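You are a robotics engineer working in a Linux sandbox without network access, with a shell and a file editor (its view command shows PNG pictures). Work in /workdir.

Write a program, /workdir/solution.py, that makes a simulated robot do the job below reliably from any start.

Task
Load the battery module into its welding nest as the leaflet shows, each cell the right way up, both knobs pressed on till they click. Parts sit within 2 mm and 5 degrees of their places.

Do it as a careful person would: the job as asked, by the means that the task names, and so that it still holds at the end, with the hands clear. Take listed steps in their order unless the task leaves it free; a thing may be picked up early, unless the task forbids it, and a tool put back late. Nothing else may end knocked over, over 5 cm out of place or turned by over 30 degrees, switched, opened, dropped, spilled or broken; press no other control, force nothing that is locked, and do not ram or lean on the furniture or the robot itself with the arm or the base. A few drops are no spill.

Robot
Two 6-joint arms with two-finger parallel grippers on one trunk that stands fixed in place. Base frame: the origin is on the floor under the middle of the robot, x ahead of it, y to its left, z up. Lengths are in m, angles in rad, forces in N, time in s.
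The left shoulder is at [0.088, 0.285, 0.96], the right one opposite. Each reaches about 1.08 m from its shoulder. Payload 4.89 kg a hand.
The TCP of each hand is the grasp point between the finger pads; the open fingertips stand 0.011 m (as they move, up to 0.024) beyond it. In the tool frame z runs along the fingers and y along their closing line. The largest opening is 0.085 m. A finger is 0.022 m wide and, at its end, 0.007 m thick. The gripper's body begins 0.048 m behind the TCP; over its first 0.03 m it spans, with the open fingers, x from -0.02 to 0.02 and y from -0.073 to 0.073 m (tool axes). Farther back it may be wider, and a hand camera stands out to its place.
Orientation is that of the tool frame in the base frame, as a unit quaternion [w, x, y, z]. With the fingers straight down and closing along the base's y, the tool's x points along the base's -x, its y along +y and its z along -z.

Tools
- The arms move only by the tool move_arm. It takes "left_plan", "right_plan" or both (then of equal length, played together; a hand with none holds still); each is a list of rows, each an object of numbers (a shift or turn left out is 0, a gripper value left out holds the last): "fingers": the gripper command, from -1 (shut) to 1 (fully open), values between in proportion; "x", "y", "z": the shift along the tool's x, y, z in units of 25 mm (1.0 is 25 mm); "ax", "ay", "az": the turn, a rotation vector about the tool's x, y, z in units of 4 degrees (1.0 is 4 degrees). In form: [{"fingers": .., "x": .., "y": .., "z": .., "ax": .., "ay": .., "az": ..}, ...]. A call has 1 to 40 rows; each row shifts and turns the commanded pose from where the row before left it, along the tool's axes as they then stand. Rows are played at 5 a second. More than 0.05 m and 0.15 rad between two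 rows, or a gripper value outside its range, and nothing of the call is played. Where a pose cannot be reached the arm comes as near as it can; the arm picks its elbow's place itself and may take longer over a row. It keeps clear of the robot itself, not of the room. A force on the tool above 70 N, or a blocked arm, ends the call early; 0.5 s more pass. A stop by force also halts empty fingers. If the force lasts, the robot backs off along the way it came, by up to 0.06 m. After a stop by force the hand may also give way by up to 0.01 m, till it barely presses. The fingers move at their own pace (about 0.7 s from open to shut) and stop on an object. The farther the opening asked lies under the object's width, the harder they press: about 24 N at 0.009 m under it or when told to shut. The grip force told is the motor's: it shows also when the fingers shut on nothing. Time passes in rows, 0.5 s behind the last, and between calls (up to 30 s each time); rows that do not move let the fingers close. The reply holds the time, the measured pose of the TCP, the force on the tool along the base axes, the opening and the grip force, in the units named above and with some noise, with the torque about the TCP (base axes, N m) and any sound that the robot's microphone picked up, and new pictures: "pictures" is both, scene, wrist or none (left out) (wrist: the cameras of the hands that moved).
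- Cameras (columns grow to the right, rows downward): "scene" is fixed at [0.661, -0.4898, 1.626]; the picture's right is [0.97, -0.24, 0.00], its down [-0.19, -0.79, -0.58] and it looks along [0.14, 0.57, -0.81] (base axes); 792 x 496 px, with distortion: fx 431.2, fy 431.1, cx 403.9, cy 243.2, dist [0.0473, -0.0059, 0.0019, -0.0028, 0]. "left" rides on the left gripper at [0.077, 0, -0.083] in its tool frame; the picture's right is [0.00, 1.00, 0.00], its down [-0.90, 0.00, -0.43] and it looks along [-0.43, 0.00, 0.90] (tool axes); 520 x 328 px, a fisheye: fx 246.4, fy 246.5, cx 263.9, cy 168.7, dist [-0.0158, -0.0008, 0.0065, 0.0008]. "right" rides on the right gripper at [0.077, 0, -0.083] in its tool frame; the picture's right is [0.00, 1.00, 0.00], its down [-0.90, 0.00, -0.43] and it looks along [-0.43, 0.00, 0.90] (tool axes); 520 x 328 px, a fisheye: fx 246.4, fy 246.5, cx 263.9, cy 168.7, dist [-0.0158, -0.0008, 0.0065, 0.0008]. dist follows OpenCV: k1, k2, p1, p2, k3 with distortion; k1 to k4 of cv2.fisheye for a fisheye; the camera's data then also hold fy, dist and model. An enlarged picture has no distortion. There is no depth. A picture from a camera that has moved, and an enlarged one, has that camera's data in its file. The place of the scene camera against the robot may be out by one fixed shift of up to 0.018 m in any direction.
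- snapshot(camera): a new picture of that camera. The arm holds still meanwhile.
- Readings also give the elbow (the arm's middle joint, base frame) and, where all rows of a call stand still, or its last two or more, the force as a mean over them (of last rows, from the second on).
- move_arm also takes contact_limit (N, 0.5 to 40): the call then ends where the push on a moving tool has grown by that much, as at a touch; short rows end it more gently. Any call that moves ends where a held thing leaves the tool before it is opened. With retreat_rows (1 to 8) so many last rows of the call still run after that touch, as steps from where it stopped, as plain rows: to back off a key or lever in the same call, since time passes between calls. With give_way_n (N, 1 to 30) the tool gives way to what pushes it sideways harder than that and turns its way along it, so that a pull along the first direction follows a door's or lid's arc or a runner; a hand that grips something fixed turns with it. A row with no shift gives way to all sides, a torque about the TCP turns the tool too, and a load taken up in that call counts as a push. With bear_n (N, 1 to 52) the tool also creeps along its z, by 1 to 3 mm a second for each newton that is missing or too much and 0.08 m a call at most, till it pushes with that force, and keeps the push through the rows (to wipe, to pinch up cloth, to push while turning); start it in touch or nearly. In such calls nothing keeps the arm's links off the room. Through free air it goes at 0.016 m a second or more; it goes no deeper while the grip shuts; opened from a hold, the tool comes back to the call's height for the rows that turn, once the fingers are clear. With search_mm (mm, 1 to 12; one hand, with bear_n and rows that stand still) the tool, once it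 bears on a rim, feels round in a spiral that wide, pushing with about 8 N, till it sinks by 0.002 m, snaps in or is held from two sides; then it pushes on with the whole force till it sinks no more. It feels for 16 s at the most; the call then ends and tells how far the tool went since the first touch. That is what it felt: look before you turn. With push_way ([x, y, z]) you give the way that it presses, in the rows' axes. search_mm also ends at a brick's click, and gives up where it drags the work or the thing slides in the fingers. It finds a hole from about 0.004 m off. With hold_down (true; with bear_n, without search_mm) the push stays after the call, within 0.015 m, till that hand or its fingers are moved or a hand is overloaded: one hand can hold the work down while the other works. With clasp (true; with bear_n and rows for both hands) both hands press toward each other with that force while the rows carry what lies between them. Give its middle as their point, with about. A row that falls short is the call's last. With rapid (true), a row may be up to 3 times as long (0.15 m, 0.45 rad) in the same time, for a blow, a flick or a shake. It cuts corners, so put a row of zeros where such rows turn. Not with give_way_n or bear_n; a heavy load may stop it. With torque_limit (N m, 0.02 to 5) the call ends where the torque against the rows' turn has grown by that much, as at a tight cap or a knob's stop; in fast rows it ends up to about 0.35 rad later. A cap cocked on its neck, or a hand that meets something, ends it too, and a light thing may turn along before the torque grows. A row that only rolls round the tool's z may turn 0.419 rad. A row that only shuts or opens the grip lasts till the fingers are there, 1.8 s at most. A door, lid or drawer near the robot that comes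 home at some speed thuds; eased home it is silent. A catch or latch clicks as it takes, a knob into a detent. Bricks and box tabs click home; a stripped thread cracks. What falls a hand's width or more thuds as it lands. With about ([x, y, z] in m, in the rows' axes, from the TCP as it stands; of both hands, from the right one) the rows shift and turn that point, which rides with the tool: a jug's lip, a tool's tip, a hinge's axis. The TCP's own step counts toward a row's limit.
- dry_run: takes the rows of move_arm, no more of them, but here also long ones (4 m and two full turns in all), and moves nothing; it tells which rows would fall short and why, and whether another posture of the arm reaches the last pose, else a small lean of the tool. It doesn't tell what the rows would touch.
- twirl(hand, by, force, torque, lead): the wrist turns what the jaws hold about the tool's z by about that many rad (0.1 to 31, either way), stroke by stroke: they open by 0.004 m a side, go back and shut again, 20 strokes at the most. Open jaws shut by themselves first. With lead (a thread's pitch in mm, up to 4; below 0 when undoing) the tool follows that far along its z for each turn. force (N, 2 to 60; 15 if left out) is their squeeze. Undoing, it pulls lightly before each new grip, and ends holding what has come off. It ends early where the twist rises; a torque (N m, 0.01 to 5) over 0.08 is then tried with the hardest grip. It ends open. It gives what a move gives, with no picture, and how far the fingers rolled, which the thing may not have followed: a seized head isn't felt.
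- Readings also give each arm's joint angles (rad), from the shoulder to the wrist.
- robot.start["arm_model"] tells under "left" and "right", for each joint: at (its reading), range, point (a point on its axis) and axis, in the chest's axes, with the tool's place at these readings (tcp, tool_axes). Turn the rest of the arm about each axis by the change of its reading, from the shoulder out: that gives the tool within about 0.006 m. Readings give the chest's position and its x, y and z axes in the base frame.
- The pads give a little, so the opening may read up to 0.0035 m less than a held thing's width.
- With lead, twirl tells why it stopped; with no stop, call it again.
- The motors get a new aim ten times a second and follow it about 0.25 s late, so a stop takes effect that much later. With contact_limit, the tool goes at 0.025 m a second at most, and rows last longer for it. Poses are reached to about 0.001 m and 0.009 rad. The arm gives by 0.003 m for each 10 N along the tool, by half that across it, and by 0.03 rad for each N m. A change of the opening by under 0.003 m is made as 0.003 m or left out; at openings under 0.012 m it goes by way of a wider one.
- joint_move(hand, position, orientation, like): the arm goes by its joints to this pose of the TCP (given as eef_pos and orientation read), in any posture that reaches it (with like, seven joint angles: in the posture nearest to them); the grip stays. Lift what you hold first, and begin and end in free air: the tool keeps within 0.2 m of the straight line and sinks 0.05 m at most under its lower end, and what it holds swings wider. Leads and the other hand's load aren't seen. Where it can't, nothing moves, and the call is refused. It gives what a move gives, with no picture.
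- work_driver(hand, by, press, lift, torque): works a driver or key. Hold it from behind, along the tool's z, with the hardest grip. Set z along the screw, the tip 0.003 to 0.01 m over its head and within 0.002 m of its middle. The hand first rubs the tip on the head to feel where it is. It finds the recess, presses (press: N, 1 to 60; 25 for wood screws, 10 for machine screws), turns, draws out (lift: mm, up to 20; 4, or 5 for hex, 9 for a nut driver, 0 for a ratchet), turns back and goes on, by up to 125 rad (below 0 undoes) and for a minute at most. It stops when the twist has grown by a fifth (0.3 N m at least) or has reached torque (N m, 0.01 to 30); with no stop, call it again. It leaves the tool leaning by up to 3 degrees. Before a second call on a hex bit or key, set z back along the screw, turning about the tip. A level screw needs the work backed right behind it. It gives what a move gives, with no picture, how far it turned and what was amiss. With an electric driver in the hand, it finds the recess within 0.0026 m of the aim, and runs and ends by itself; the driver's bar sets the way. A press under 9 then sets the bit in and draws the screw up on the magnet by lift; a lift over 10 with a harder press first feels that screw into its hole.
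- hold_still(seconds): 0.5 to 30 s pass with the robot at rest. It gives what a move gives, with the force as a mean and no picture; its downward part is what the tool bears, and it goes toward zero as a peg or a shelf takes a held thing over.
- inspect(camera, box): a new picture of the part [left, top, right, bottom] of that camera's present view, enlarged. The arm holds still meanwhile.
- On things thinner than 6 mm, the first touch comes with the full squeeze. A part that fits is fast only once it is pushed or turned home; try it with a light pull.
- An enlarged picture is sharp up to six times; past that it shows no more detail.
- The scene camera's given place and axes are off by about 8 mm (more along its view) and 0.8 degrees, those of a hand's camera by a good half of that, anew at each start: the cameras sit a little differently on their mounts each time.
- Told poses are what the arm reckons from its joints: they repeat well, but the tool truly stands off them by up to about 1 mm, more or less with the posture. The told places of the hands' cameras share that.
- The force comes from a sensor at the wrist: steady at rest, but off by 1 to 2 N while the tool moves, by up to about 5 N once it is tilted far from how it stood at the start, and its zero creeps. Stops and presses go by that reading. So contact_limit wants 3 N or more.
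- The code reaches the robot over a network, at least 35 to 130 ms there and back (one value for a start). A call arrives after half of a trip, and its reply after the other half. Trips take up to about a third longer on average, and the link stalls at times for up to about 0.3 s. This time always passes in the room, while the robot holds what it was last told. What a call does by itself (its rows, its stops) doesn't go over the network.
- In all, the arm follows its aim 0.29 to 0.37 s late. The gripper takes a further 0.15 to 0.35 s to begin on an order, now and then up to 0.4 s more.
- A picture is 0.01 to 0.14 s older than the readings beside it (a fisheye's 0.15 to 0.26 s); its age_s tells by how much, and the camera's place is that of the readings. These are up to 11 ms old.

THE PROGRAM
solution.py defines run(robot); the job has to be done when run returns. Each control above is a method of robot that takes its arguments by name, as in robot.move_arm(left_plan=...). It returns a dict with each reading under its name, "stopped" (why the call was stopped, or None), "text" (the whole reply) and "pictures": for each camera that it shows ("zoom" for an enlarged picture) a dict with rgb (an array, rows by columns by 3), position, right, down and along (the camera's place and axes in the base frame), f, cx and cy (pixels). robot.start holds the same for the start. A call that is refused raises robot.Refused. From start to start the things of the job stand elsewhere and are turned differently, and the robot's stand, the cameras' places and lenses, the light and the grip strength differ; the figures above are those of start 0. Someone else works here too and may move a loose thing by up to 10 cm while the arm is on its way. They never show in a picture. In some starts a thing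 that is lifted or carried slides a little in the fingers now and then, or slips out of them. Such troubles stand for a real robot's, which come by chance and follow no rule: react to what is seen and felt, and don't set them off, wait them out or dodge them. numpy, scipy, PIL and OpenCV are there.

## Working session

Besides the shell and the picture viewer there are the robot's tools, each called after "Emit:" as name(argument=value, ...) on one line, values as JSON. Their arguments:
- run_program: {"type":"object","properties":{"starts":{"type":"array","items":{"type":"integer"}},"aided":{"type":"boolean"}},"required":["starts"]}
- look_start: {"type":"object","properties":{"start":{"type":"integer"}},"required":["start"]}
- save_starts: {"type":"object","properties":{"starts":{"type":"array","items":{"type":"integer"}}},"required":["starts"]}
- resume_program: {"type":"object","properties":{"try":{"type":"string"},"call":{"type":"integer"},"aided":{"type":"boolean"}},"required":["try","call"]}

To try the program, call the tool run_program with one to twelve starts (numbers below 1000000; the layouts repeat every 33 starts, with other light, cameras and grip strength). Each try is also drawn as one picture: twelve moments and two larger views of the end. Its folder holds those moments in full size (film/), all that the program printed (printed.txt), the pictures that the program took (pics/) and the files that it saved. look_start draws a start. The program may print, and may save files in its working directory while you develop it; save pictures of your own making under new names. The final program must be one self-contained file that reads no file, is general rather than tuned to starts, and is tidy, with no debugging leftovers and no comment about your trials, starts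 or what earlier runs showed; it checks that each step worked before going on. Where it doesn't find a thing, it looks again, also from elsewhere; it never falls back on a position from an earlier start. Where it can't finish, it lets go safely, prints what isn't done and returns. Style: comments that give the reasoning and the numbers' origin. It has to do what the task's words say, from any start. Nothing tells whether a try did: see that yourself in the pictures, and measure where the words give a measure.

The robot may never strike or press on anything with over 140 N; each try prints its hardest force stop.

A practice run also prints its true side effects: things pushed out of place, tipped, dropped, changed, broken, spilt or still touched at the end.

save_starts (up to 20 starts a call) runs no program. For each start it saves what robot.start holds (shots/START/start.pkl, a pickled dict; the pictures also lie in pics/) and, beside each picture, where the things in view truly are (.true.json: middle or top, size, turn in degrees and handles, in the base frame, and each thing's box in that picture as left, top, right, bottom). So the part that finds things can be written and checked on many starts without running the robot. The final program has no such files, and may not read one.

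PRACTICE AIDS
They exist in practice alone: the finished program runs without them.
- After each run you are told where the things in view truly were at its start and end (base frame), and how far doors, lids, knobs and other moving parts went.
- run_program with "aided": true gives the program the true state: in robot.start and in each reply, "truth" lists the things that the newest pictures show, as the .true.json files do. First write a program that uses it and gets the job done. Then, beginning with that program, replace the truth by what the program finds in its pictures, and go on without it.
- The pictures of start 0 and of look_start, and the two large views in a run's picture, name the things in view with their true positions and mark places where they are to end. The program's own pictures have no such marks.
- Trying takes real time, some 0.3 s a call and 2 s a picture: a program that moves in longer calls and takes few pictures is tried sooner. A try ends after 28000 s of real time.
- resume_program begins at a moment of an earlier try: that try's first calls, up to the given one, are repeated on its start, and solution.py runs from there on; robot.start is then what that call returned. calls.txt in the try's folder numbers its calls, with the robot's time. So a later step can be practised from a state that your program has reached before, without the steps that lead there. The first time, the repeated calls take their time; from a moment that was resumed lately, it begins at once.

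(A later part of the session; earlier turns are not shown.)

```bash
cd /workdir && ls dev && wc -l dev/*.py
```

```text
C_left1.pkl
C_right1.pkl
a_geom.py
b_shape.py
base0.py
bench
build.py
c_parts.py
cmp.py
d_vision.py
e_finding.py
ed.py
ex1.py
ex2.py
ex3.py
ex4.py
ex5.py
ex_base.py
exam.py
f_arm.py
fake.py
fit1.pkl
g_plan.py
h_hands.py
i_job.py
lab.py
mc.py
mc2.py
mc3.py
mont.py
mounts9.pkl
multi.py
off.py
regress.py
restock.py
stock.py
sumlog.py
t1.py
t10.py
t11.py
t12.py
t13.py
t14.py
t15.py
t16.py
t2.py
t3.py
t4.py
t5.py
t6.py
t7.py
t8.py
t9.py
things10.pkl
things15.pkl
things2.pkl
things20.pkl
things29.pkl
things6.pkl
u1.py
u2.py
u3.py
u4.py
u5.py
u6.py
v.py
x1.py
x2.py
x3.py
x4.py
x5.py
x6.py
x7.py
x8.py
z_dev.py
   170 dev/a_geom.py
   169 dev/b_shape.py
    55 dev/base0.py
    15 dev/build.py
   279 dev/c_parts.py
    25 dev/cmp.py
   229 dev/d_vision.py
   494 dev/e_finding.py
     2 dev/ed.py
    25 dev/ex1.py
    18 dev/ex2.py
    35 dev/ex3.py
    22 dev/ex4.py
    11 dev/ex5.py
    51 dev/ex_base.py
    18 dev/exam.py
   120 dev/f_arm.py
    39 dev/fake.py
   302 dev/g_plan.py
   292 dev/h_hands.py
   481 dev/i_job.py
    37 dev/lab.py
    37 dev/mc.py
    35 dev/mc2.py
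    24 dev/mc3.py
    12 dev/mont.py
    27 dev/multi.py
    80 dev/off.py
    38 dev/regress.py
    23 dev/restock.py
    22 dev/stock.py
    21 dev/sumlog.py
    13 dev/t1.py
    14 dev/t10.py
    11 dev/t11.py
    16 dev/t12.py
    26 dev/t13.py
    20 dev/t14.py
    18 dev/t15.py
    14 dev/t16.py
    20 dev/t2.py
    64 dev/t3.py
    33 dev/t4.py
    15 dev/t5.py
    36 dev/t6.py
    22 dev/t7.py
    20 dev/t8.py
    21 dev/t9.py
    11 dev/u1.py
     4 dev/u2.py
     5 dev/u3.py
     4 dev/u4.py
    12 dev/u5.py
    12 dev/u6.py
    10 dev/v.py
    23 dev/x1.py
    38 dev/x2.py
    40 dev/x3.py
    68 dev/x4.py
     7 dev/x5.py
     6 dev/x6.py
    20 dev/x7.py
    29 dev/x8.py
   117 dev/z_dev.py
  3977 total
```

```bash
cd /workdir && cat dev/build.py && cat dev/a_geom.py dev/b_shape.py dev/c_parts.py
```

```text
import sys, base64, re
names='a_geom b_shape c_parts d_vision e_finding f_arm g_plan h_hands i_job'.split()
args=dict(a.split('=') if '=' in a else (a,1) for a in sys.argv[1:])
s=''.join(open(f'/workdir/dev/{n}.py').read() for n in names)
if 'final' in args:
    s=''.join(l for l in s.splitlines(True) if not l.rstrip().endswith('# DEV'))
else:
    z=open('/workdir/dev/z_dev.py').read()
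    if 'resume' in args: z=z.replace('RESUME = None','RESUME = %r'%base64.b64encode(open(args['resume'],'rb').read()).decode())
    if 'stop' in args: z=z.replace('STOP_AT = None','STOP_AT = '+args['stop'])
    s+=z
    if 'exp' in args: s+=open(args['exp']).read()
compile(s,'solution.py','exec')
open(args.get('out','/workdir/solution.py'),'w').write(s)
print(len(s.splitlines()),'lines')
"""Loads the battery module into its welding nest, in the order of the leaflet.

    insulating plate, lower frame (sleeves up), ten cells (red end up where the nest is marked +),
    upper frame (narrow bay at the right), terminal bar (tab outward), two bridge bars, welding mask,
    and two knobs that are pressed onto the posts till they click.

The parts' play is a few tenths of a millimetre, far less than the cameras' given places are good for. So:

  * Each hand's camera is first measured against its own finger pads and the nest.
  * Every thing has a model of its edges. Colour proposes where it is; fitting the edges gives its pose.
  * A part is looked at just before it is gripped, again in the fingers, and again in its place. It is
    lowered by feel, giving way to its guide.
  * Grips are chosen from a list by reach and clearance. A cell that must be turned over changes hands;
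    a part that can't go straight to its place goes by way of a free spot on the table.
  * Whatever fails (a part has moved, slipped or doesn't seat) raises Mishap: the hands are cleared,
    the table is surveyed anew, and the work goes on from what is then seen.
"""

import contextlib
import functools
import itertools

import cv2
import numpy as np
from scipy.ndimage import binary_opening
from scipy.spatial.transform import Rotation

MM = 0.001
DEG = np.pi / 180
EX, EY, EZ = np.eye(3)


# ----------------------------------------------------------------------------------------------
# Poses are 4 x 4 matrices.
# ----------------------------------------------------------------------------------------------

def pose(p=(0, 0, 0), rotation=None):
    T = np.eye(4)
    T[:3, 3] = p
    if rotation is not None:
        T[:3, :3] = rotation
    return T


def turn(vector):
    return Rotation.from_rotvec(np.array(vector, float)).as_matrix()


def turn_vector(rotation):
    return Rotation.from_matrix(rotation).as_rotvec()


def shift(x=0.0, y=0.0, z=0.0):
    return pose((x, y, z))


def spin(axis, angle):
    return pose(rotation=turn(np.asarray(axis) * angle))


def inv(T):
    return pose(-T[:3, :3].T @ T[:3, 3], T[:3, :3].T)


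def apply(T, points):
    return np.asarray(points, float) @ T[:3, :3].T + T[:3, 3]


def nudge(T, step):
    """T after a small step (shift, turn) in its own axes."""
    return T @ pose(step[:3], turn(step[3:]))


def offset(A, B):
    """The step that nudges A onto B."""
    D = inv(A) @ B
    return np.r_[D[:3, 3], turn_vector(D[:3, :3])]


def unit(v):
    v = np.asarray(v, float)
    return v / np.maximum(np.linalg.norm(v, axis=-1, keepdims=True), 1e-12)


def yaw_of(T):
    return np.arctan2(T[1, 0], T[0, 0])


def tilt_of(T):
    return np.arccos(np.clip(T[2, 2], -1, 1))


def flat(x, y, z, yaw=0.0):
    return pose((x, y, z), turn(EZ * yaw))


def raised(T, height):
    return shift(z=height) @ T


def apart(A, B):
    return np.linalg.norm(A[:3, 3] - B[:3, 3])


def pointing_down(heading, pitch=0.0):
    """Tool orientation whose x (the camera's side) has this heading; pitch lifts the camera's side."""
    return spin(EZ, heading) @ spin(EX, np.pi) @ spin(EY, pitch)


class Kinematics:
    """Closed-form model of one arm (three parallel joints between a vertical one and a wrist)."""

    def __init__(self, model, chest):
        points, axes = np.array(model["point"]), np.array(model["axis"])
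        self.side = np.sign(axes[0, 2])
        self.foot = np.asarray(chest) + np.r_[points[0, :2], points[1, 2]]
        across = axes[1]
        in_plane = lambda v: np.linalg.norm(v - (v @ across) * across)
        self.upper = in_plane(points[3] - points[1])
        self.fore = in_plane(points[4] - points[3])
        self.wrist = abs((points[6] - points[5]) @ axes[5])
        self.hand = abs((np.array(model["tcp"]) - points[5]) @ axes[6])
        self.aside = (points[5] - points[0]) @ across
        self.limits = np.delete(np.array(model["range"]), 2, axis=0) + [0.1, -0.1]
        self.limits[2, 0] = 0.42   # a nearly straight elbow tracks badly; this costs 2 cm of reach
        self.limits[4] = 0.3, np.pi - 0.3   # stay off the wrist's singular postures

    def plane(self, q0):
        a = self.side * q0
        return np.array([np.cos(a), np.sin(a), 0]), np.array([-np.sin(a), np.cos(a), 0])

    def links(self, q):
        """Elbow, the wrist's three joints, and the tool's pose."""
        u, v = self.plane(q[0])
        elbow = self.foot + self.upper * (np.sin(q[1]) * u + np.cos(q[1]) * EZ)
        first = elbow + self.fore * (np.sin(q[1] + q[2]) * u + np.cos(q[1] + q[2]) * EZ)
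        dip = q[1] + q[2] - q[3]
        e = np.cos(dip) * u - np.sin(dip) * EZ
        second = first + self.aside * v
        third = second + self.wrist * e
        z = -(np.cos(dip) * EZ + np.sin(dip) * u) * np.sin(q[4]) + self.side * np.cos(q[4]) * v
        x = -e * np.cos(q[5]) - self.side * np.sin(q[5]) * np.cross(z, e)
        return elbow, first, second, third, pose(third + self.hand * z, np.c_[x, np.cross(z, x), z])

    def forward(self, q):
        return self.links(q)[-1]

    def joints(self, T, slack=0.0):
        """Elbow-up joint angles for a tool pose, or None where it is out of reach."""
        x, z = T[:3, 0], T[:3, 2]
        w = T[:3, 3] - self.hand * z - self.foot
        r = np.hypot(w[0], w[1])
        if r < 0.25:
            return None
        q0 = self.side * (np.arctan2(w[1], w[0]) - np.arcsin(self.aside / r))
        u, v = self.plane(q0)
        q4 = np.arccos(np.clip(self.side * z @ v, -1, 1))
        dip = np.arctan2(-z @ u, -z[2])
        e = np.cos(dip) * u - np.sin(dip) * EZ
        a, b = (w - self.wrist * e) @ u, (w - self.wrist * e)[2]
        c = (a * a + b * b - self.upper ** 2 - self.fore ** 2) / (2 * self.upper * self.fore)
        if abs(c) > 1:
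            return None
        q2 = np.arccos(c)
        q1 = np.arctan2(a, b) - np.arctan2(self.fore * np.sin(q2), self.upper + self.fore * c)
        q5 = self.side * np.arctan2(np.cross(-e, x) @ z, -e @ x)
        q = np.array([q0, q1, q2, q1 + q2 - dip, q4, q5])
        if np.any(q < self.limits[:, 0] - slack) or np.any(q > self.limits[:, 1] + slack):
            return None
        return q


# ----------------------------------------------------------------------------------------------
# Shapes: solids for clearance and occlusion, edges for finding a thing's pose in a picture.
# ----------------------------------------------------------------------------------------------

# How a thing stands out from a grey background, as weights on white-balanced red, green, blue.
PLAIN = (0, 0, 0)   # no rule: any change of colour counts
DARK = (-0.33, -0.34, -0.33)
LIGHT = (0.33, 0.34, 0.33)
GREEN = (-0.7, 1.4, -0.7)
WARM = (0.9, 0, -0.9)
RED = (1.0, -0.5, -0.5)
BLUE = (-1.2, 0.4, 0.8)


class Solid:
    """A box or an upright cylinder: half sizes about the origin of its pose."""

    def __init__(self, T, half, round_=False):
        self.T, self.half, self.round = T, np.asarray(half, float), round_
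        self.radius = np.linalg.norm(self.half)

    def at(self, T):
        return Solid(T @ self.T, self.half, self.round)

    def grown(self, by):
        return Solid(self.T, self.half + by, self.round)

    def local(self, points):
        return (points - self.T[:3, 3]) @ self.T[:3, :3]

    def distance(self, points):
        p = self.local(points)
        d = np.abs(p) - self.half
        if self.round:
            d = np.c_[np.hypot(p[:, 0], p[:, 1]) - self.half[0], d[:, 2]]
        return np.linalg.norm(np.maximum(d, 0), axis=1) + np.minimum(d.max(axis=1), 0)

    def hides(self, eye, points):
        """Which of the sight lines from the eye to the points pass through this solid."""
        o = self.local(eye)
        d = self.local(points) - o
        d[np.abs(d) < 1e-9] = 1e-9
        a, b = (-self.half - o) / d, (self.half - o) / d
        enter, leave = np.minimum(a, b).max(axis=1), np.maximum(a, b).min(axis=1)
        if self.round:
            dd = (d[:, :2] ** 2).sum(axis=1)
            middle = -(d[:, :2] @ o[:2]) / dd
            square = middle ** 2 - (o[:2] @ o[:2] - self.half[0] ** 2) / dd
            root = np.sqrt(np.maximum(square, 0))
            enter, leave = np.maximum(enter, middle - root), np.minimum(leave, middle + root)
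        return np.maximum(enter, 0) < np.minimum(leave, 1) - 1e-9

    def skin(self, spacing):
        """Points on the surface."""
        grid = [np.linspace(-h, h, max(2, int(np.ceil(2 * h / spacing)) + 1)) for h in self.half]
        if self.round:
            a = np.linspace(0, 2 * np.pi, max(8, int(2 * np.pi * self.half[0] / spacing)), endpoint=False)
            p = [(self.half[0] * np.cos(b), self.half[0] * np.sin(b), z) for b in a for z in grid[2]]
            p += [(0, 0, -self.half[2]), (0, 0, self.half[2])]
        else:
            p = np.array(list(itertools.product(*grid)))
            p = p[(np.abs(p) > self.half - 1e-9).any(axis=1)]
        return apply(self.T, p)


def block(x, y, z):
    """A box from its ranges in mm."""
    ranges = np.sort(np.array([x, y, z], float)) * MM
    return Solid(pose(ranges.mean(axis=1)), np.diff(ranges)[:, 0] / 2)


def drum(x, y, radius, z):
    """An upright cylinder from its middle, radius and range of height in mm."""
    return Solid(shift(x * MM, y * MM, np.mean(z) * MM), np.array([radius, radius, (z[1] - z[0]) / 2]) * MM, True)


def rectangle(x, y, corner=0.0, spacing=3.0):
    """Points (mm) and outward normals along a rectangle's sides, sparing its corners."""
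    points, normals = [], []
    for axis, (along, ends) in enumerate(((y, x), (x, y))):
        n = max(2, round((along[1] - along[0] - 2 * corner) / spacing))
        for s in along[0] + corner + (np.arange(n) + 0.5) / n * (along[1] - along[0] - 2 * corner):
            for end, sign in zip(ends, (-1, 1)):
                points.append((end, s) if axis == 0 else (s, end))
                normals.append((sign, 0) if axis == 0 else (0, sign))
    return np.array(points, float), np.array(normals, float)


def line(a, b, n, normal):
    return np.linspace(a, b, n), np.tile(np.array(normal, float), (n, 1))


def circle(x, y, radius, n=20):
    a = (np.arange(n) + 0.5) * 2 * np.pi / n
    normals = np.c_[np.cos(a), np.sin(a)]
    return normals * radius + (x, y), normals


class Shape:
    """What is known of one kind of thing. All sizes are given in mm, in the thing's own axes."""

    def __init__(self, name):
        self.name, self.solids, self.rods = name, [], []
        self.edges = np.zeros((0, 16))
        self.turns = [np.eye(4)]   # the turns that change nothing about it
        self.pitch = 0.0   # of its row of holes, if it has one
        self.even = False   # all of one colour, so that an edge with its own body behind it is no outline
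        self.blur = 0.0   # by how many pixels its edges may seem out of place in a view from afar
        self.twin = None   # a turn that leaves the outline as it is, though not the faint edges within

    def edge(self, outline, z, colour, face=1, hole=False, paint=False, crease=True, faint=False):
        """An edge between an upright wall and the top (face 1) or bottom (face -1), or a painted line."""
        points, normals = outline
        n = len(points)
        wall = np.c_[normals, np.zeros(n)] * (-1 if hole else 1)
        kind = 3 if faint else 2 if paint else int(crease)
        rows = np.c_[points * MM, np.full(n, z * MM), np.cross(EZ, wall), wall,
                     np.tile(np.r_[EZ * face, colour, kind], (n, 1))]
        self.edges = np.vstack([self.edges, rows])

    def slab(self, outline, z, colour, crease=True):
        self.edge(outline, z[1], colour, crease=crease)
        self.edge(outline, z[0], colour, face=-1, crease=crease)

    def rod(self, x, y, radius, z, colour):
        """The two flanks of an upright cylinder, which depend on where it is seen from."""
        self.rods.append((np.array([x, y]) * MM, radius * MM, np.array(z) * MM, colour))

    def include(self, other, height):
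        """Takes in another shape that sits this much higher."""
        edges = other.edges.copy()
        edges[:, 2] += height
        self.edges = np.vstack([self.edges, edges])
        self.solids += other.at(shift(z=height))
        self.rods += [(middle, radius, z + height, colour) for middle, radius, z, colour in other.rods]

    def at(self, T):
        return [solid.at(T) for solid in self.solids]

    def middle(self, T):
        return apply(T, self.solids[0].T[:3, 3])

    def skin(self, T, spacing=8 * MM):
        return np.vstack([solid.skin(spacing) for solid in self.at(T)])

    def seen_from(self, eye):
        """Points, tangents, outward normals and colours of the edges that face the eye."""
        point, tangent, wall, face, colour = (self.edges[:, i:i + 3] for i in range(0, 15, 3))
        kind = self.edges[:, 15]
        view = unit(eye - point)
        a, b = (wall * view).sum(axis=1), (face * view).sum(axis=1)
        outline = np.where(kind == 2, b > 0.1, (a > 0) != (b > 0)) & (kind != 3)
        crease = (kind == 1) & (a > 0.12) & (b > 0.12) | (kind == 3) & (b > 0.12)
        colour = np.where(outline[:, None], colour, 0)
        rows = [np.c_[point, tangent, wall, colour, crease][outline | crease]]
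        for middle, radius, z, tint in self.rods:
            d = eye[:2] - middle
            if np.linalg.norm(d) < 1.3 * radius:
                continue
            shortened = np.linalg.norm(d) / np.linalg.norm(np.r_[d, eye[2] - z.mean()])
            heights = np.linspace(z[0], z[1], max(2, round((z[1] - z[0]) * shortened / (1.8 * MM))))
            for sign in (-1, 1):
                angle = np.arctan2(d[1], d[0]) + sign * np.arccos(radius / np.linalg.norm(d))
                out = np.array([np.cos(angle), np.sin(angle), 0])
                rows.append([np.r_[middle + radius * out[:2], h, EZ, out, tint, 0] for h in heights])
        rows = np.vstack(rows)
        return rows[:, 0:3], rows[:, 3:6], rows[:, 6:9], rows[:, 9:12], rows[:, 12] > 0


# ----------------------------------------------------------------------------------------------
# The things of the job. Sizes (mm) were measured in calibrated close-up pictures. A part's origin
# is the middle of its underside; x runs along the module toward its right end, as the leaflet
# draws it with the marks in front, and z is up as the part is to be built in.
# ----------------------------------------------------------------------------------------------

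TABLE = 0.74   # height of the table top
COLUMNS = (-52, -26, 0, 26, 52)
POCKETS = [(x, y) for x in COLUMNS for y in (13, -13)]
POSTS = (-80, 80)
OUTLINE = rectangle((-92, 92), (-28, 28), corner=6)   # shared by the four long parts
EITHER_WAY, ANY_WAY = ([spin(EZ, a * DEG) for a in range(0, 360, step)] for step in (180, 15))
NEST_THICKNESS, POST_HEIGHT = 15 * MM, 107 * MM


def make_nest():
    s = Shape("nest")   # its origin is on top of the base plate
    s.solids = [block((-110, 110), (-48, 48), (-15, 0))]
    for x in COLUMNS:
        s.edge(rectangle((x - 10, x + 10), (-46, -32), 1, 2.2), 0, PLAIN, paint=True)
    for x in POSTS:
        s.solids.append(drum(x, 0, 5, (0, 106)))
        s.rod(x, 0, 5, (12, 103), PLAIN)
        s.edge(circle(x, 0, 5, 16), 104.5, PLAIN, crease=False)
        for y in (-38, 38):
            s.edge(circle(x * 1.25, y, 4.6, 10), 0.3, PLAIN, paint=True)
    return s


def make_leaflet():
    s = Shape("leaflet")   # an A3 board; its origin is the middle of its lower edge, and z points out of the print
    s.solids = [block((-210, 210), (0, 297), (-3, 0))]
    s.edge(rectangle((20.8, 179.2), (10.8, 80.6), 2, 5), 0, DARK, paint=True)   # the drawing "from above"
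    for x in 100 + 0.72 * np.array(COLUMNS):
        s.edge(rectangle((x - 7.4, x + 7.4), (11, 22.7), 1, 2.5), 0, PLAIN, paint=True)
    s.edge(line((-200, 0), (200, 0), 50, (0, -1)), 0, LIGHT, paint=True)
    return s


def make_tray():
    s = Shape("cell tray")
    s.solids = [block((-128, 128), (-50, 50), (0, 18))]
    s.edge(rectangle((-128, 128), (-50, 50), 5, 5), 18, LIGHT, crease=False)
    for x in (-120, 120):
        s.edge(circle(x, 0, 4.6, 10), 18, PLAIN, paint=True)
    return s


def make_rails():
    s = Shape("rails")
    for y in (-45, 45):
        s.solids.append(block((-150, 150), (y - 6, y + 6), (0, 10)))
        s.edge(rectangle((-150, 150), (y - 6, y + 6), 1, 5), 10, LIGHT, crease=False)
    return s


def make_plate():
    s = Shape("insulating plate")
    s.solids = [block((-92, 92), (-28, 28), (0, 4))]
    s.turns = EITHER_WAY
    s.slab(OUTLINE, (0, 4), GREEN, crease=False)
    for x in POSTS:
        s.edge(circle(x, 0, 5.25, 20), 4, GREEN, hole=True, crease=False)
    return s


def make_lower_frame():
    s = Shape("lower cell frame")
    s.solids = [block((-92, 92), (-28, 28), (0, 19))]
    s.turns = EITHER_WAY
    s.slab(OUTLINE, (0, 20), PLAIN)   # the floor and its own shadow can be darker than it is
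    for x, y in POCKETS:
        s.edge(circle(x, y, 10.75, 14), 18.6, LIGHT, hole=True, paint=True)   # below the pocket's chamfer
        s.edge(circle(x, y, 11, 14), 0, PLAIN, face=-1, hole=True, paint=True)
    for x in POSTS:
        s.solids.append(drum(x, 0, 9.5, (0, 58)))
        s.rod(x, 0, 9.5, (36, 56), DARK)
        s.edge(circle(x, 0, 9.5), 58, DARK)
        for z, face in ((58, 1), (0, -1)):
            s.edge(circle(x, 0, 5.45, 14), z, LIGHT, face, hole=True, paint=True)
    return s


def make_upper_frame():
    s = Shape("upper cell frame")
    s.solids = [block((-92, 92), (-28, 28), (0, 12))]
    s.slab(OUTLINE, (0, 12), WARM)
    s.edge(rectangle((-66, 66), (-28, 28), 1), 16, WARM, crease=False)
    for x, y in POCKETS:
        s.edge(circle(x, y, 10.8, 16), 12, WARM, hole=True, crease=False)
    for x in POSTS:
        s.edge(circle(x, 0, 5.2, 14), 12, WARM, hole=True)
    # Walls 4 mm high part the top into two wide bays for the bridges and a narrow one at the right end.
    s.solids += [block((-66, 66), (25 * side, 28 * side), (11, 16)) for side in (-1, 1)]
    s.solids += [block((x - 1, x + 1), (-28, 28), (11, 16)) for x in (-65, -13, 39, 65)]
    for x, side in itertools.product((-13, 39), (-1, 1)):
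        s.edge(line((x + 0.9 * side, -24), (x + 0.9 * side, 24), 16, (side, 0)), 16, PLAIN, faint=True)
    s.twin = spin(EZ, np.pi)
    return s


def make_mask():
    s = Shape("welding mask")   # a 5 mm plate on ten nozzles
    s.solids = [block((-92, 92), (-28, 28), (15, 20)), block((-59, 59), (-20, 20), (0, 15))]
    s.turns = EITHER_WAY
    s.slab(rectangle((-92, 92), (-28, 28), 6, 5), (15, 20), PLAIN)
    for x, y in POCKETS:
        s.edge(circle(x, y, 4, 12), 20, LIGHT, hole=True, paint=True)
        s.edge(circle(x, y, 3.8, 8), 0, LIGHT, face=-1, hole=True, paint=True)
    for x, (z, face) in itertools.product(POSTS, ((20, 1), (15, -1))):
        s.edge(circle(x, 0, 5.3, 14), z, PLAIN, face, hole=True, paint=True)
    return s


def make_bridge():
    s = Shape("bridge bus bar")   # 2 mm sheet, bent to a hollow ridge
    s.solids = [block((-24, 24), (-24, 24), (0, 2)), block((-4, 4), (-24, 24), (0, 12))]
    s.turns, s.twin = EITHER_WAY, spin(EZ, np.pi / 2)
    for side in (-1, 1):
        s.slab(line((24.2 * side, -23), (24.2 * side, 23), 24, (side, 0)), (0.1, 1.9), WARM, crease=False)
        for end in (-1, 1):
            s.slab(line((5 * side, 24.2 * end), (23 * side, 24.2 * end), 10, (0, end)), (0.1, 1.9), WARM, crease=False)
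    top = rectangle((-3.9, 3.9), (-24.2, 24.2), 0.5, 2)
    s.edge(top, 11.9, PLAIN, faint=True)
    s.edge(top, 11.9, PLAIN, crease=False)
    return s


def make_terminal():
    s = Shape("terminal bus bar")
    s.solids = [block((-11, 11), (-24, 24), (0, 2)), block((9.2, 11.2), (-14, 14), (0, 13))]
    s.twin = spin(EZ, np.pi)
    s.slab(rectangle((-11.2, 11.2), (-24.2, 24.2), 1, 2), (0.1, 1.9), WARM, crease=False)
    top = rectangle((9.3, 11.1), (-14, 14), 0.2, 2)
    s.edge(top, 12.9, PLAIN, faint=True)
    s.edge(top, 12.9, PLAIN, crease=False)
    for y in (-13.1, 13.1):
        s.rod(10.2, y, 1, (3.5, 12), PLAIN)
    return s


def make_cell():
    s = Shape("battery cell")   # z points to the red end
    s.solids = [drum(0, 0, 10.5, (0, 70))]
    s.turns = ANY_WAY
    s.blur = 1.6   # the glossy wrap pales toward its outline, and its rim at the bare end is only 1.5 mm wide
    s.rod(0, 0, 10.5, (1, 57), BLUE)
    s.rod(0, 0, 10.5, (61, 69), RED)
    s.edge(circle(0, 0, 10.5, 48), 69.4, RED, crease=False)
    s.edge(circle(0, 0, 4.55, 20), 70, RED, hole=True, paint=True)
    s.edge(circle(0, 0, 10.5, 48), 0.3, BLUE, face=-1, crease=False)
    s.edge(circle(0, 0, 9, 32), 0, BLUE, face=-1, hole=True, paint=True)
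    return s


def make_knob():
    s = Shape("knob")   # its bore opens downward
    s.solids = [drum(0, 0, 11, (0, 20)), drum(0, 0, 8.5, (20, 22.5))]
    s.turns = ANY_WAY
    s.rod(0, 0, 10.9, (1, 19), DARK)
    s.edge(circle(0, 0, 10.9, 48), 0.3, DARK, face=-1, crease=False)
    s.edge(circle(0, 0, 10.9, 48), 19.9, DARK, crease=False)
    s.edge(circle(0, 0, 8.5, 36), 22.5, DARK, crease=False)
    return s


NEST, LEAFLET, TRAY, RAILS = make_nest(), make_leaflet(), make_tray(), make_rails()
PLATE, LOWER, UPPER, MASK = make_plate(), make_lower_frame(), make_upper_frame(), make_mask()
BRIDGE, TERMINAL, CELL, KNOB = make_bridge(), make_terminal(), make_cell(), make_knob()
LONG_PARTS, BARS = (PLATE, LOWER, UPPER, MASK), (BRIDGE, TERMINAL)
LOWER.pitch = UPPER.pitch = MASK.pitch = 26 * MM
BRIDGE.even = TERMINAL.even = KNOB.even = True


def tipped(shape, degrees):
    """The pose of a thing tipped about its y (a long one about its x): on the ground, its middle over the origin."""
    T = spin(EX if shape in LONG_PARTS else EY, degrees * DEG) @ inv(shape.solids[0].T)
    return raised(T, -shape.skin(T, 1)[:, 2].min())


def toppled(shape, T):
    """Where a thing that is let go at T comes to rest: a tilted bar falls upright, about its lowest edge.

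    By their centres of mass a bridge does so from up to 82 degrees, the terminal from between -79 and 74."""
    if shape not in BARS or tilt_of(T) > 80 * DEG:
        return T
    pivot = min(shape.skin(T, 1), key=lambda point: point[2])
    return pose(pivot, turn(unit(np.cross(T[:3, 2], EZ)) * tilt_of(T))) @ pose(-pivot) @ T


KNOB.twin = tipped(KNOB, 180)
# The tilts at which the small things can come to rest after a fall: upright, on a side or the tab, or on their backs.
RESTS = {CELL: (0, 90, 180), KNOB: (0, 90, 180), TERMINAL: (0, 90, -152), BRIDGE: (0, 153, 180)}


def laid(shape, T):
    """The rest on the table that a thing would reach from the pose T by the shortest turn."""
    rests = (tipped(shape, tilt) @ turned for tilt in RESTS.get(shape, (0, 180)) for turned in shape.turns)
    rest = min(rests, key=lambda rest: tilt_of(T @ inv(rest)))
    return flat(*shape.middle(T)[:2], TABLE, yaw_of(T @ inv(rest))) @ rest


class Place:
    """Where a part belongs, in the nest's axes. It meets its guide (post, pocket, bay) entry above its seat."""

    def __init__(self, name, shape, x, y, z, entry, gaps=(0,), turned=np.eye(4)):
        self.name, self.shape, self.T = name, shape, shift(x * MM, y * MM, z * MM) @ turned
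        self.entry = entry * MM
        self.gaps = np.array(gaps) * MM   # where the fingers have no room, it is let go that high in its guide
        self.thing = None   # the thing that sits there


def places(plus):
    """The leaflet's steps in order; plus tells which columns the nest marks with +."""
    cells = [Place(f"cell {i + 1} of the {row} row", CELL, x, y, 4, 20, (0, 14), tipped(CELL, 0 if plus[i] else 180))
             for row, y in (("back", 13), ("front", -13)) for i, x in enumerate(COLUMNS)]
    return [Place("insulating plate", PLATE, 0, 0, 0, 107, (0, 2, 3.5)),
            Place("lower cell frame", LOWER, 0, 0, 4, 103), *cells,
            Place("upper cell frame", UPPER, 0, 0, 62, 45),
            Place("terminal bus bar", TERMINAL, 52, 0, 74, 4, (1.5, 2.5)),
            Place("left bridge bus bar", BRIDGE, -39, 0, 74, 4, (1.5, 2.5)),
            Place("middle bridge bus bar", BRIDGE, 13, 0, 74, 4, (1.5, 2.5)),
            Place("welding mask", MASK, 0, 0, 76, 16),
            Place("left knob", KNOB, -80, 0, 96, 11),
            Place("right knob", KNOB, 80, 0, 96, 11)]


# The gripper, in the tool's axes.

def fingertip(opening):
    """How far the fingertips stand beyond the TCP: they ride on 57 mm links (found by touching the table)."""
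    return np.sqrt((57 * MM) ** 2 - (opening / 2 - 5.5 * MM) ** 2) - 32.7 * MM


def strut(a, b, width, thickness):
    """A link from a to b (y, z in mm), this wide along x."""
    a, b = np.r_[0, a] * MM, np.r_[0, b] * MM
    z = unit(b - a)
    return Solid(pose((a + b) / 2, np.c_[EX, np.cross(z, EX), z]),
                 (width / 2 * MM, thickness / 2 * MM, np.linalg.norm(b - a) / 2 + 6 * MM))


def finger_solids(opening):
    y, tip = opening / 2 / MM, fingertip(opening) / MM
    solids = []
    for side in (-1, 1):
        pad = (side * y, side * (y + 7))
        solids += [block((-11, 11), pad, (tip - 38, tip - 3)), block((-8, 8), pad, (tip - 3, tip)),
                   block((-7.5, 7.5), (side * (y + 7), side * (y + 13)), (tip - 42, tip - 5))]
    return solids


def linkage_solids(opening):
    y, tip = opening / 2 / MM, fingertip(opening) / MM
    solids = []
    for side in (-1, 1):
        solids += [strut((side * (y + 7), tip - 48), (side * (y + 25), tip - 53), 28, 20),
                   strut((side * (y + 7), tip - 48), (side * 13, -81), 39, 13),
                   strut((side * (y + 25), tip - 53), (side * (58 + y / 6), -82), 28, 16)]
    return solids


PALM = [block((-20, 20), (-42, 42), (-90, -48))]
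HOUSINGS = [drum(0, 0, 43, (-200, -86)), block((-56, -25), (-20, 20), (-132, -88)),   # base, and the box on its back
            block((58, 104), (-18, 18), (-118, -76)), block((30, 90), (-12, 12), (-150, -100))]   # camera, bracket
PADS_AXES = pose(rotation=np.c_[EZ, EX, EY])


def make_pads(opening):
    """Edges of the two pads, in axes whose z is the closing line: far side, tip, and the rubber's front seam."""
    s = Shape("pads")
    y, tip = opening / 2 / MM, fingertip(opening) / MM
    for side in (-1, 1):
        s.edge(line((tip - 35, -11), (tip - 7, -11), 24, (0, -1)), side * y, DARK, face=-side, crease=False)
        s.edge(line((tip, -5), (tip, 4), 16, (1, 0)), side * y, DARK, face=-side, crease=False)
        s.edge(line((tip - 35, 11), (tip - 7, 11), 24, (0, 1)), side * (y + 1.5), DARK, face=-side, paint=True)
    return s
```

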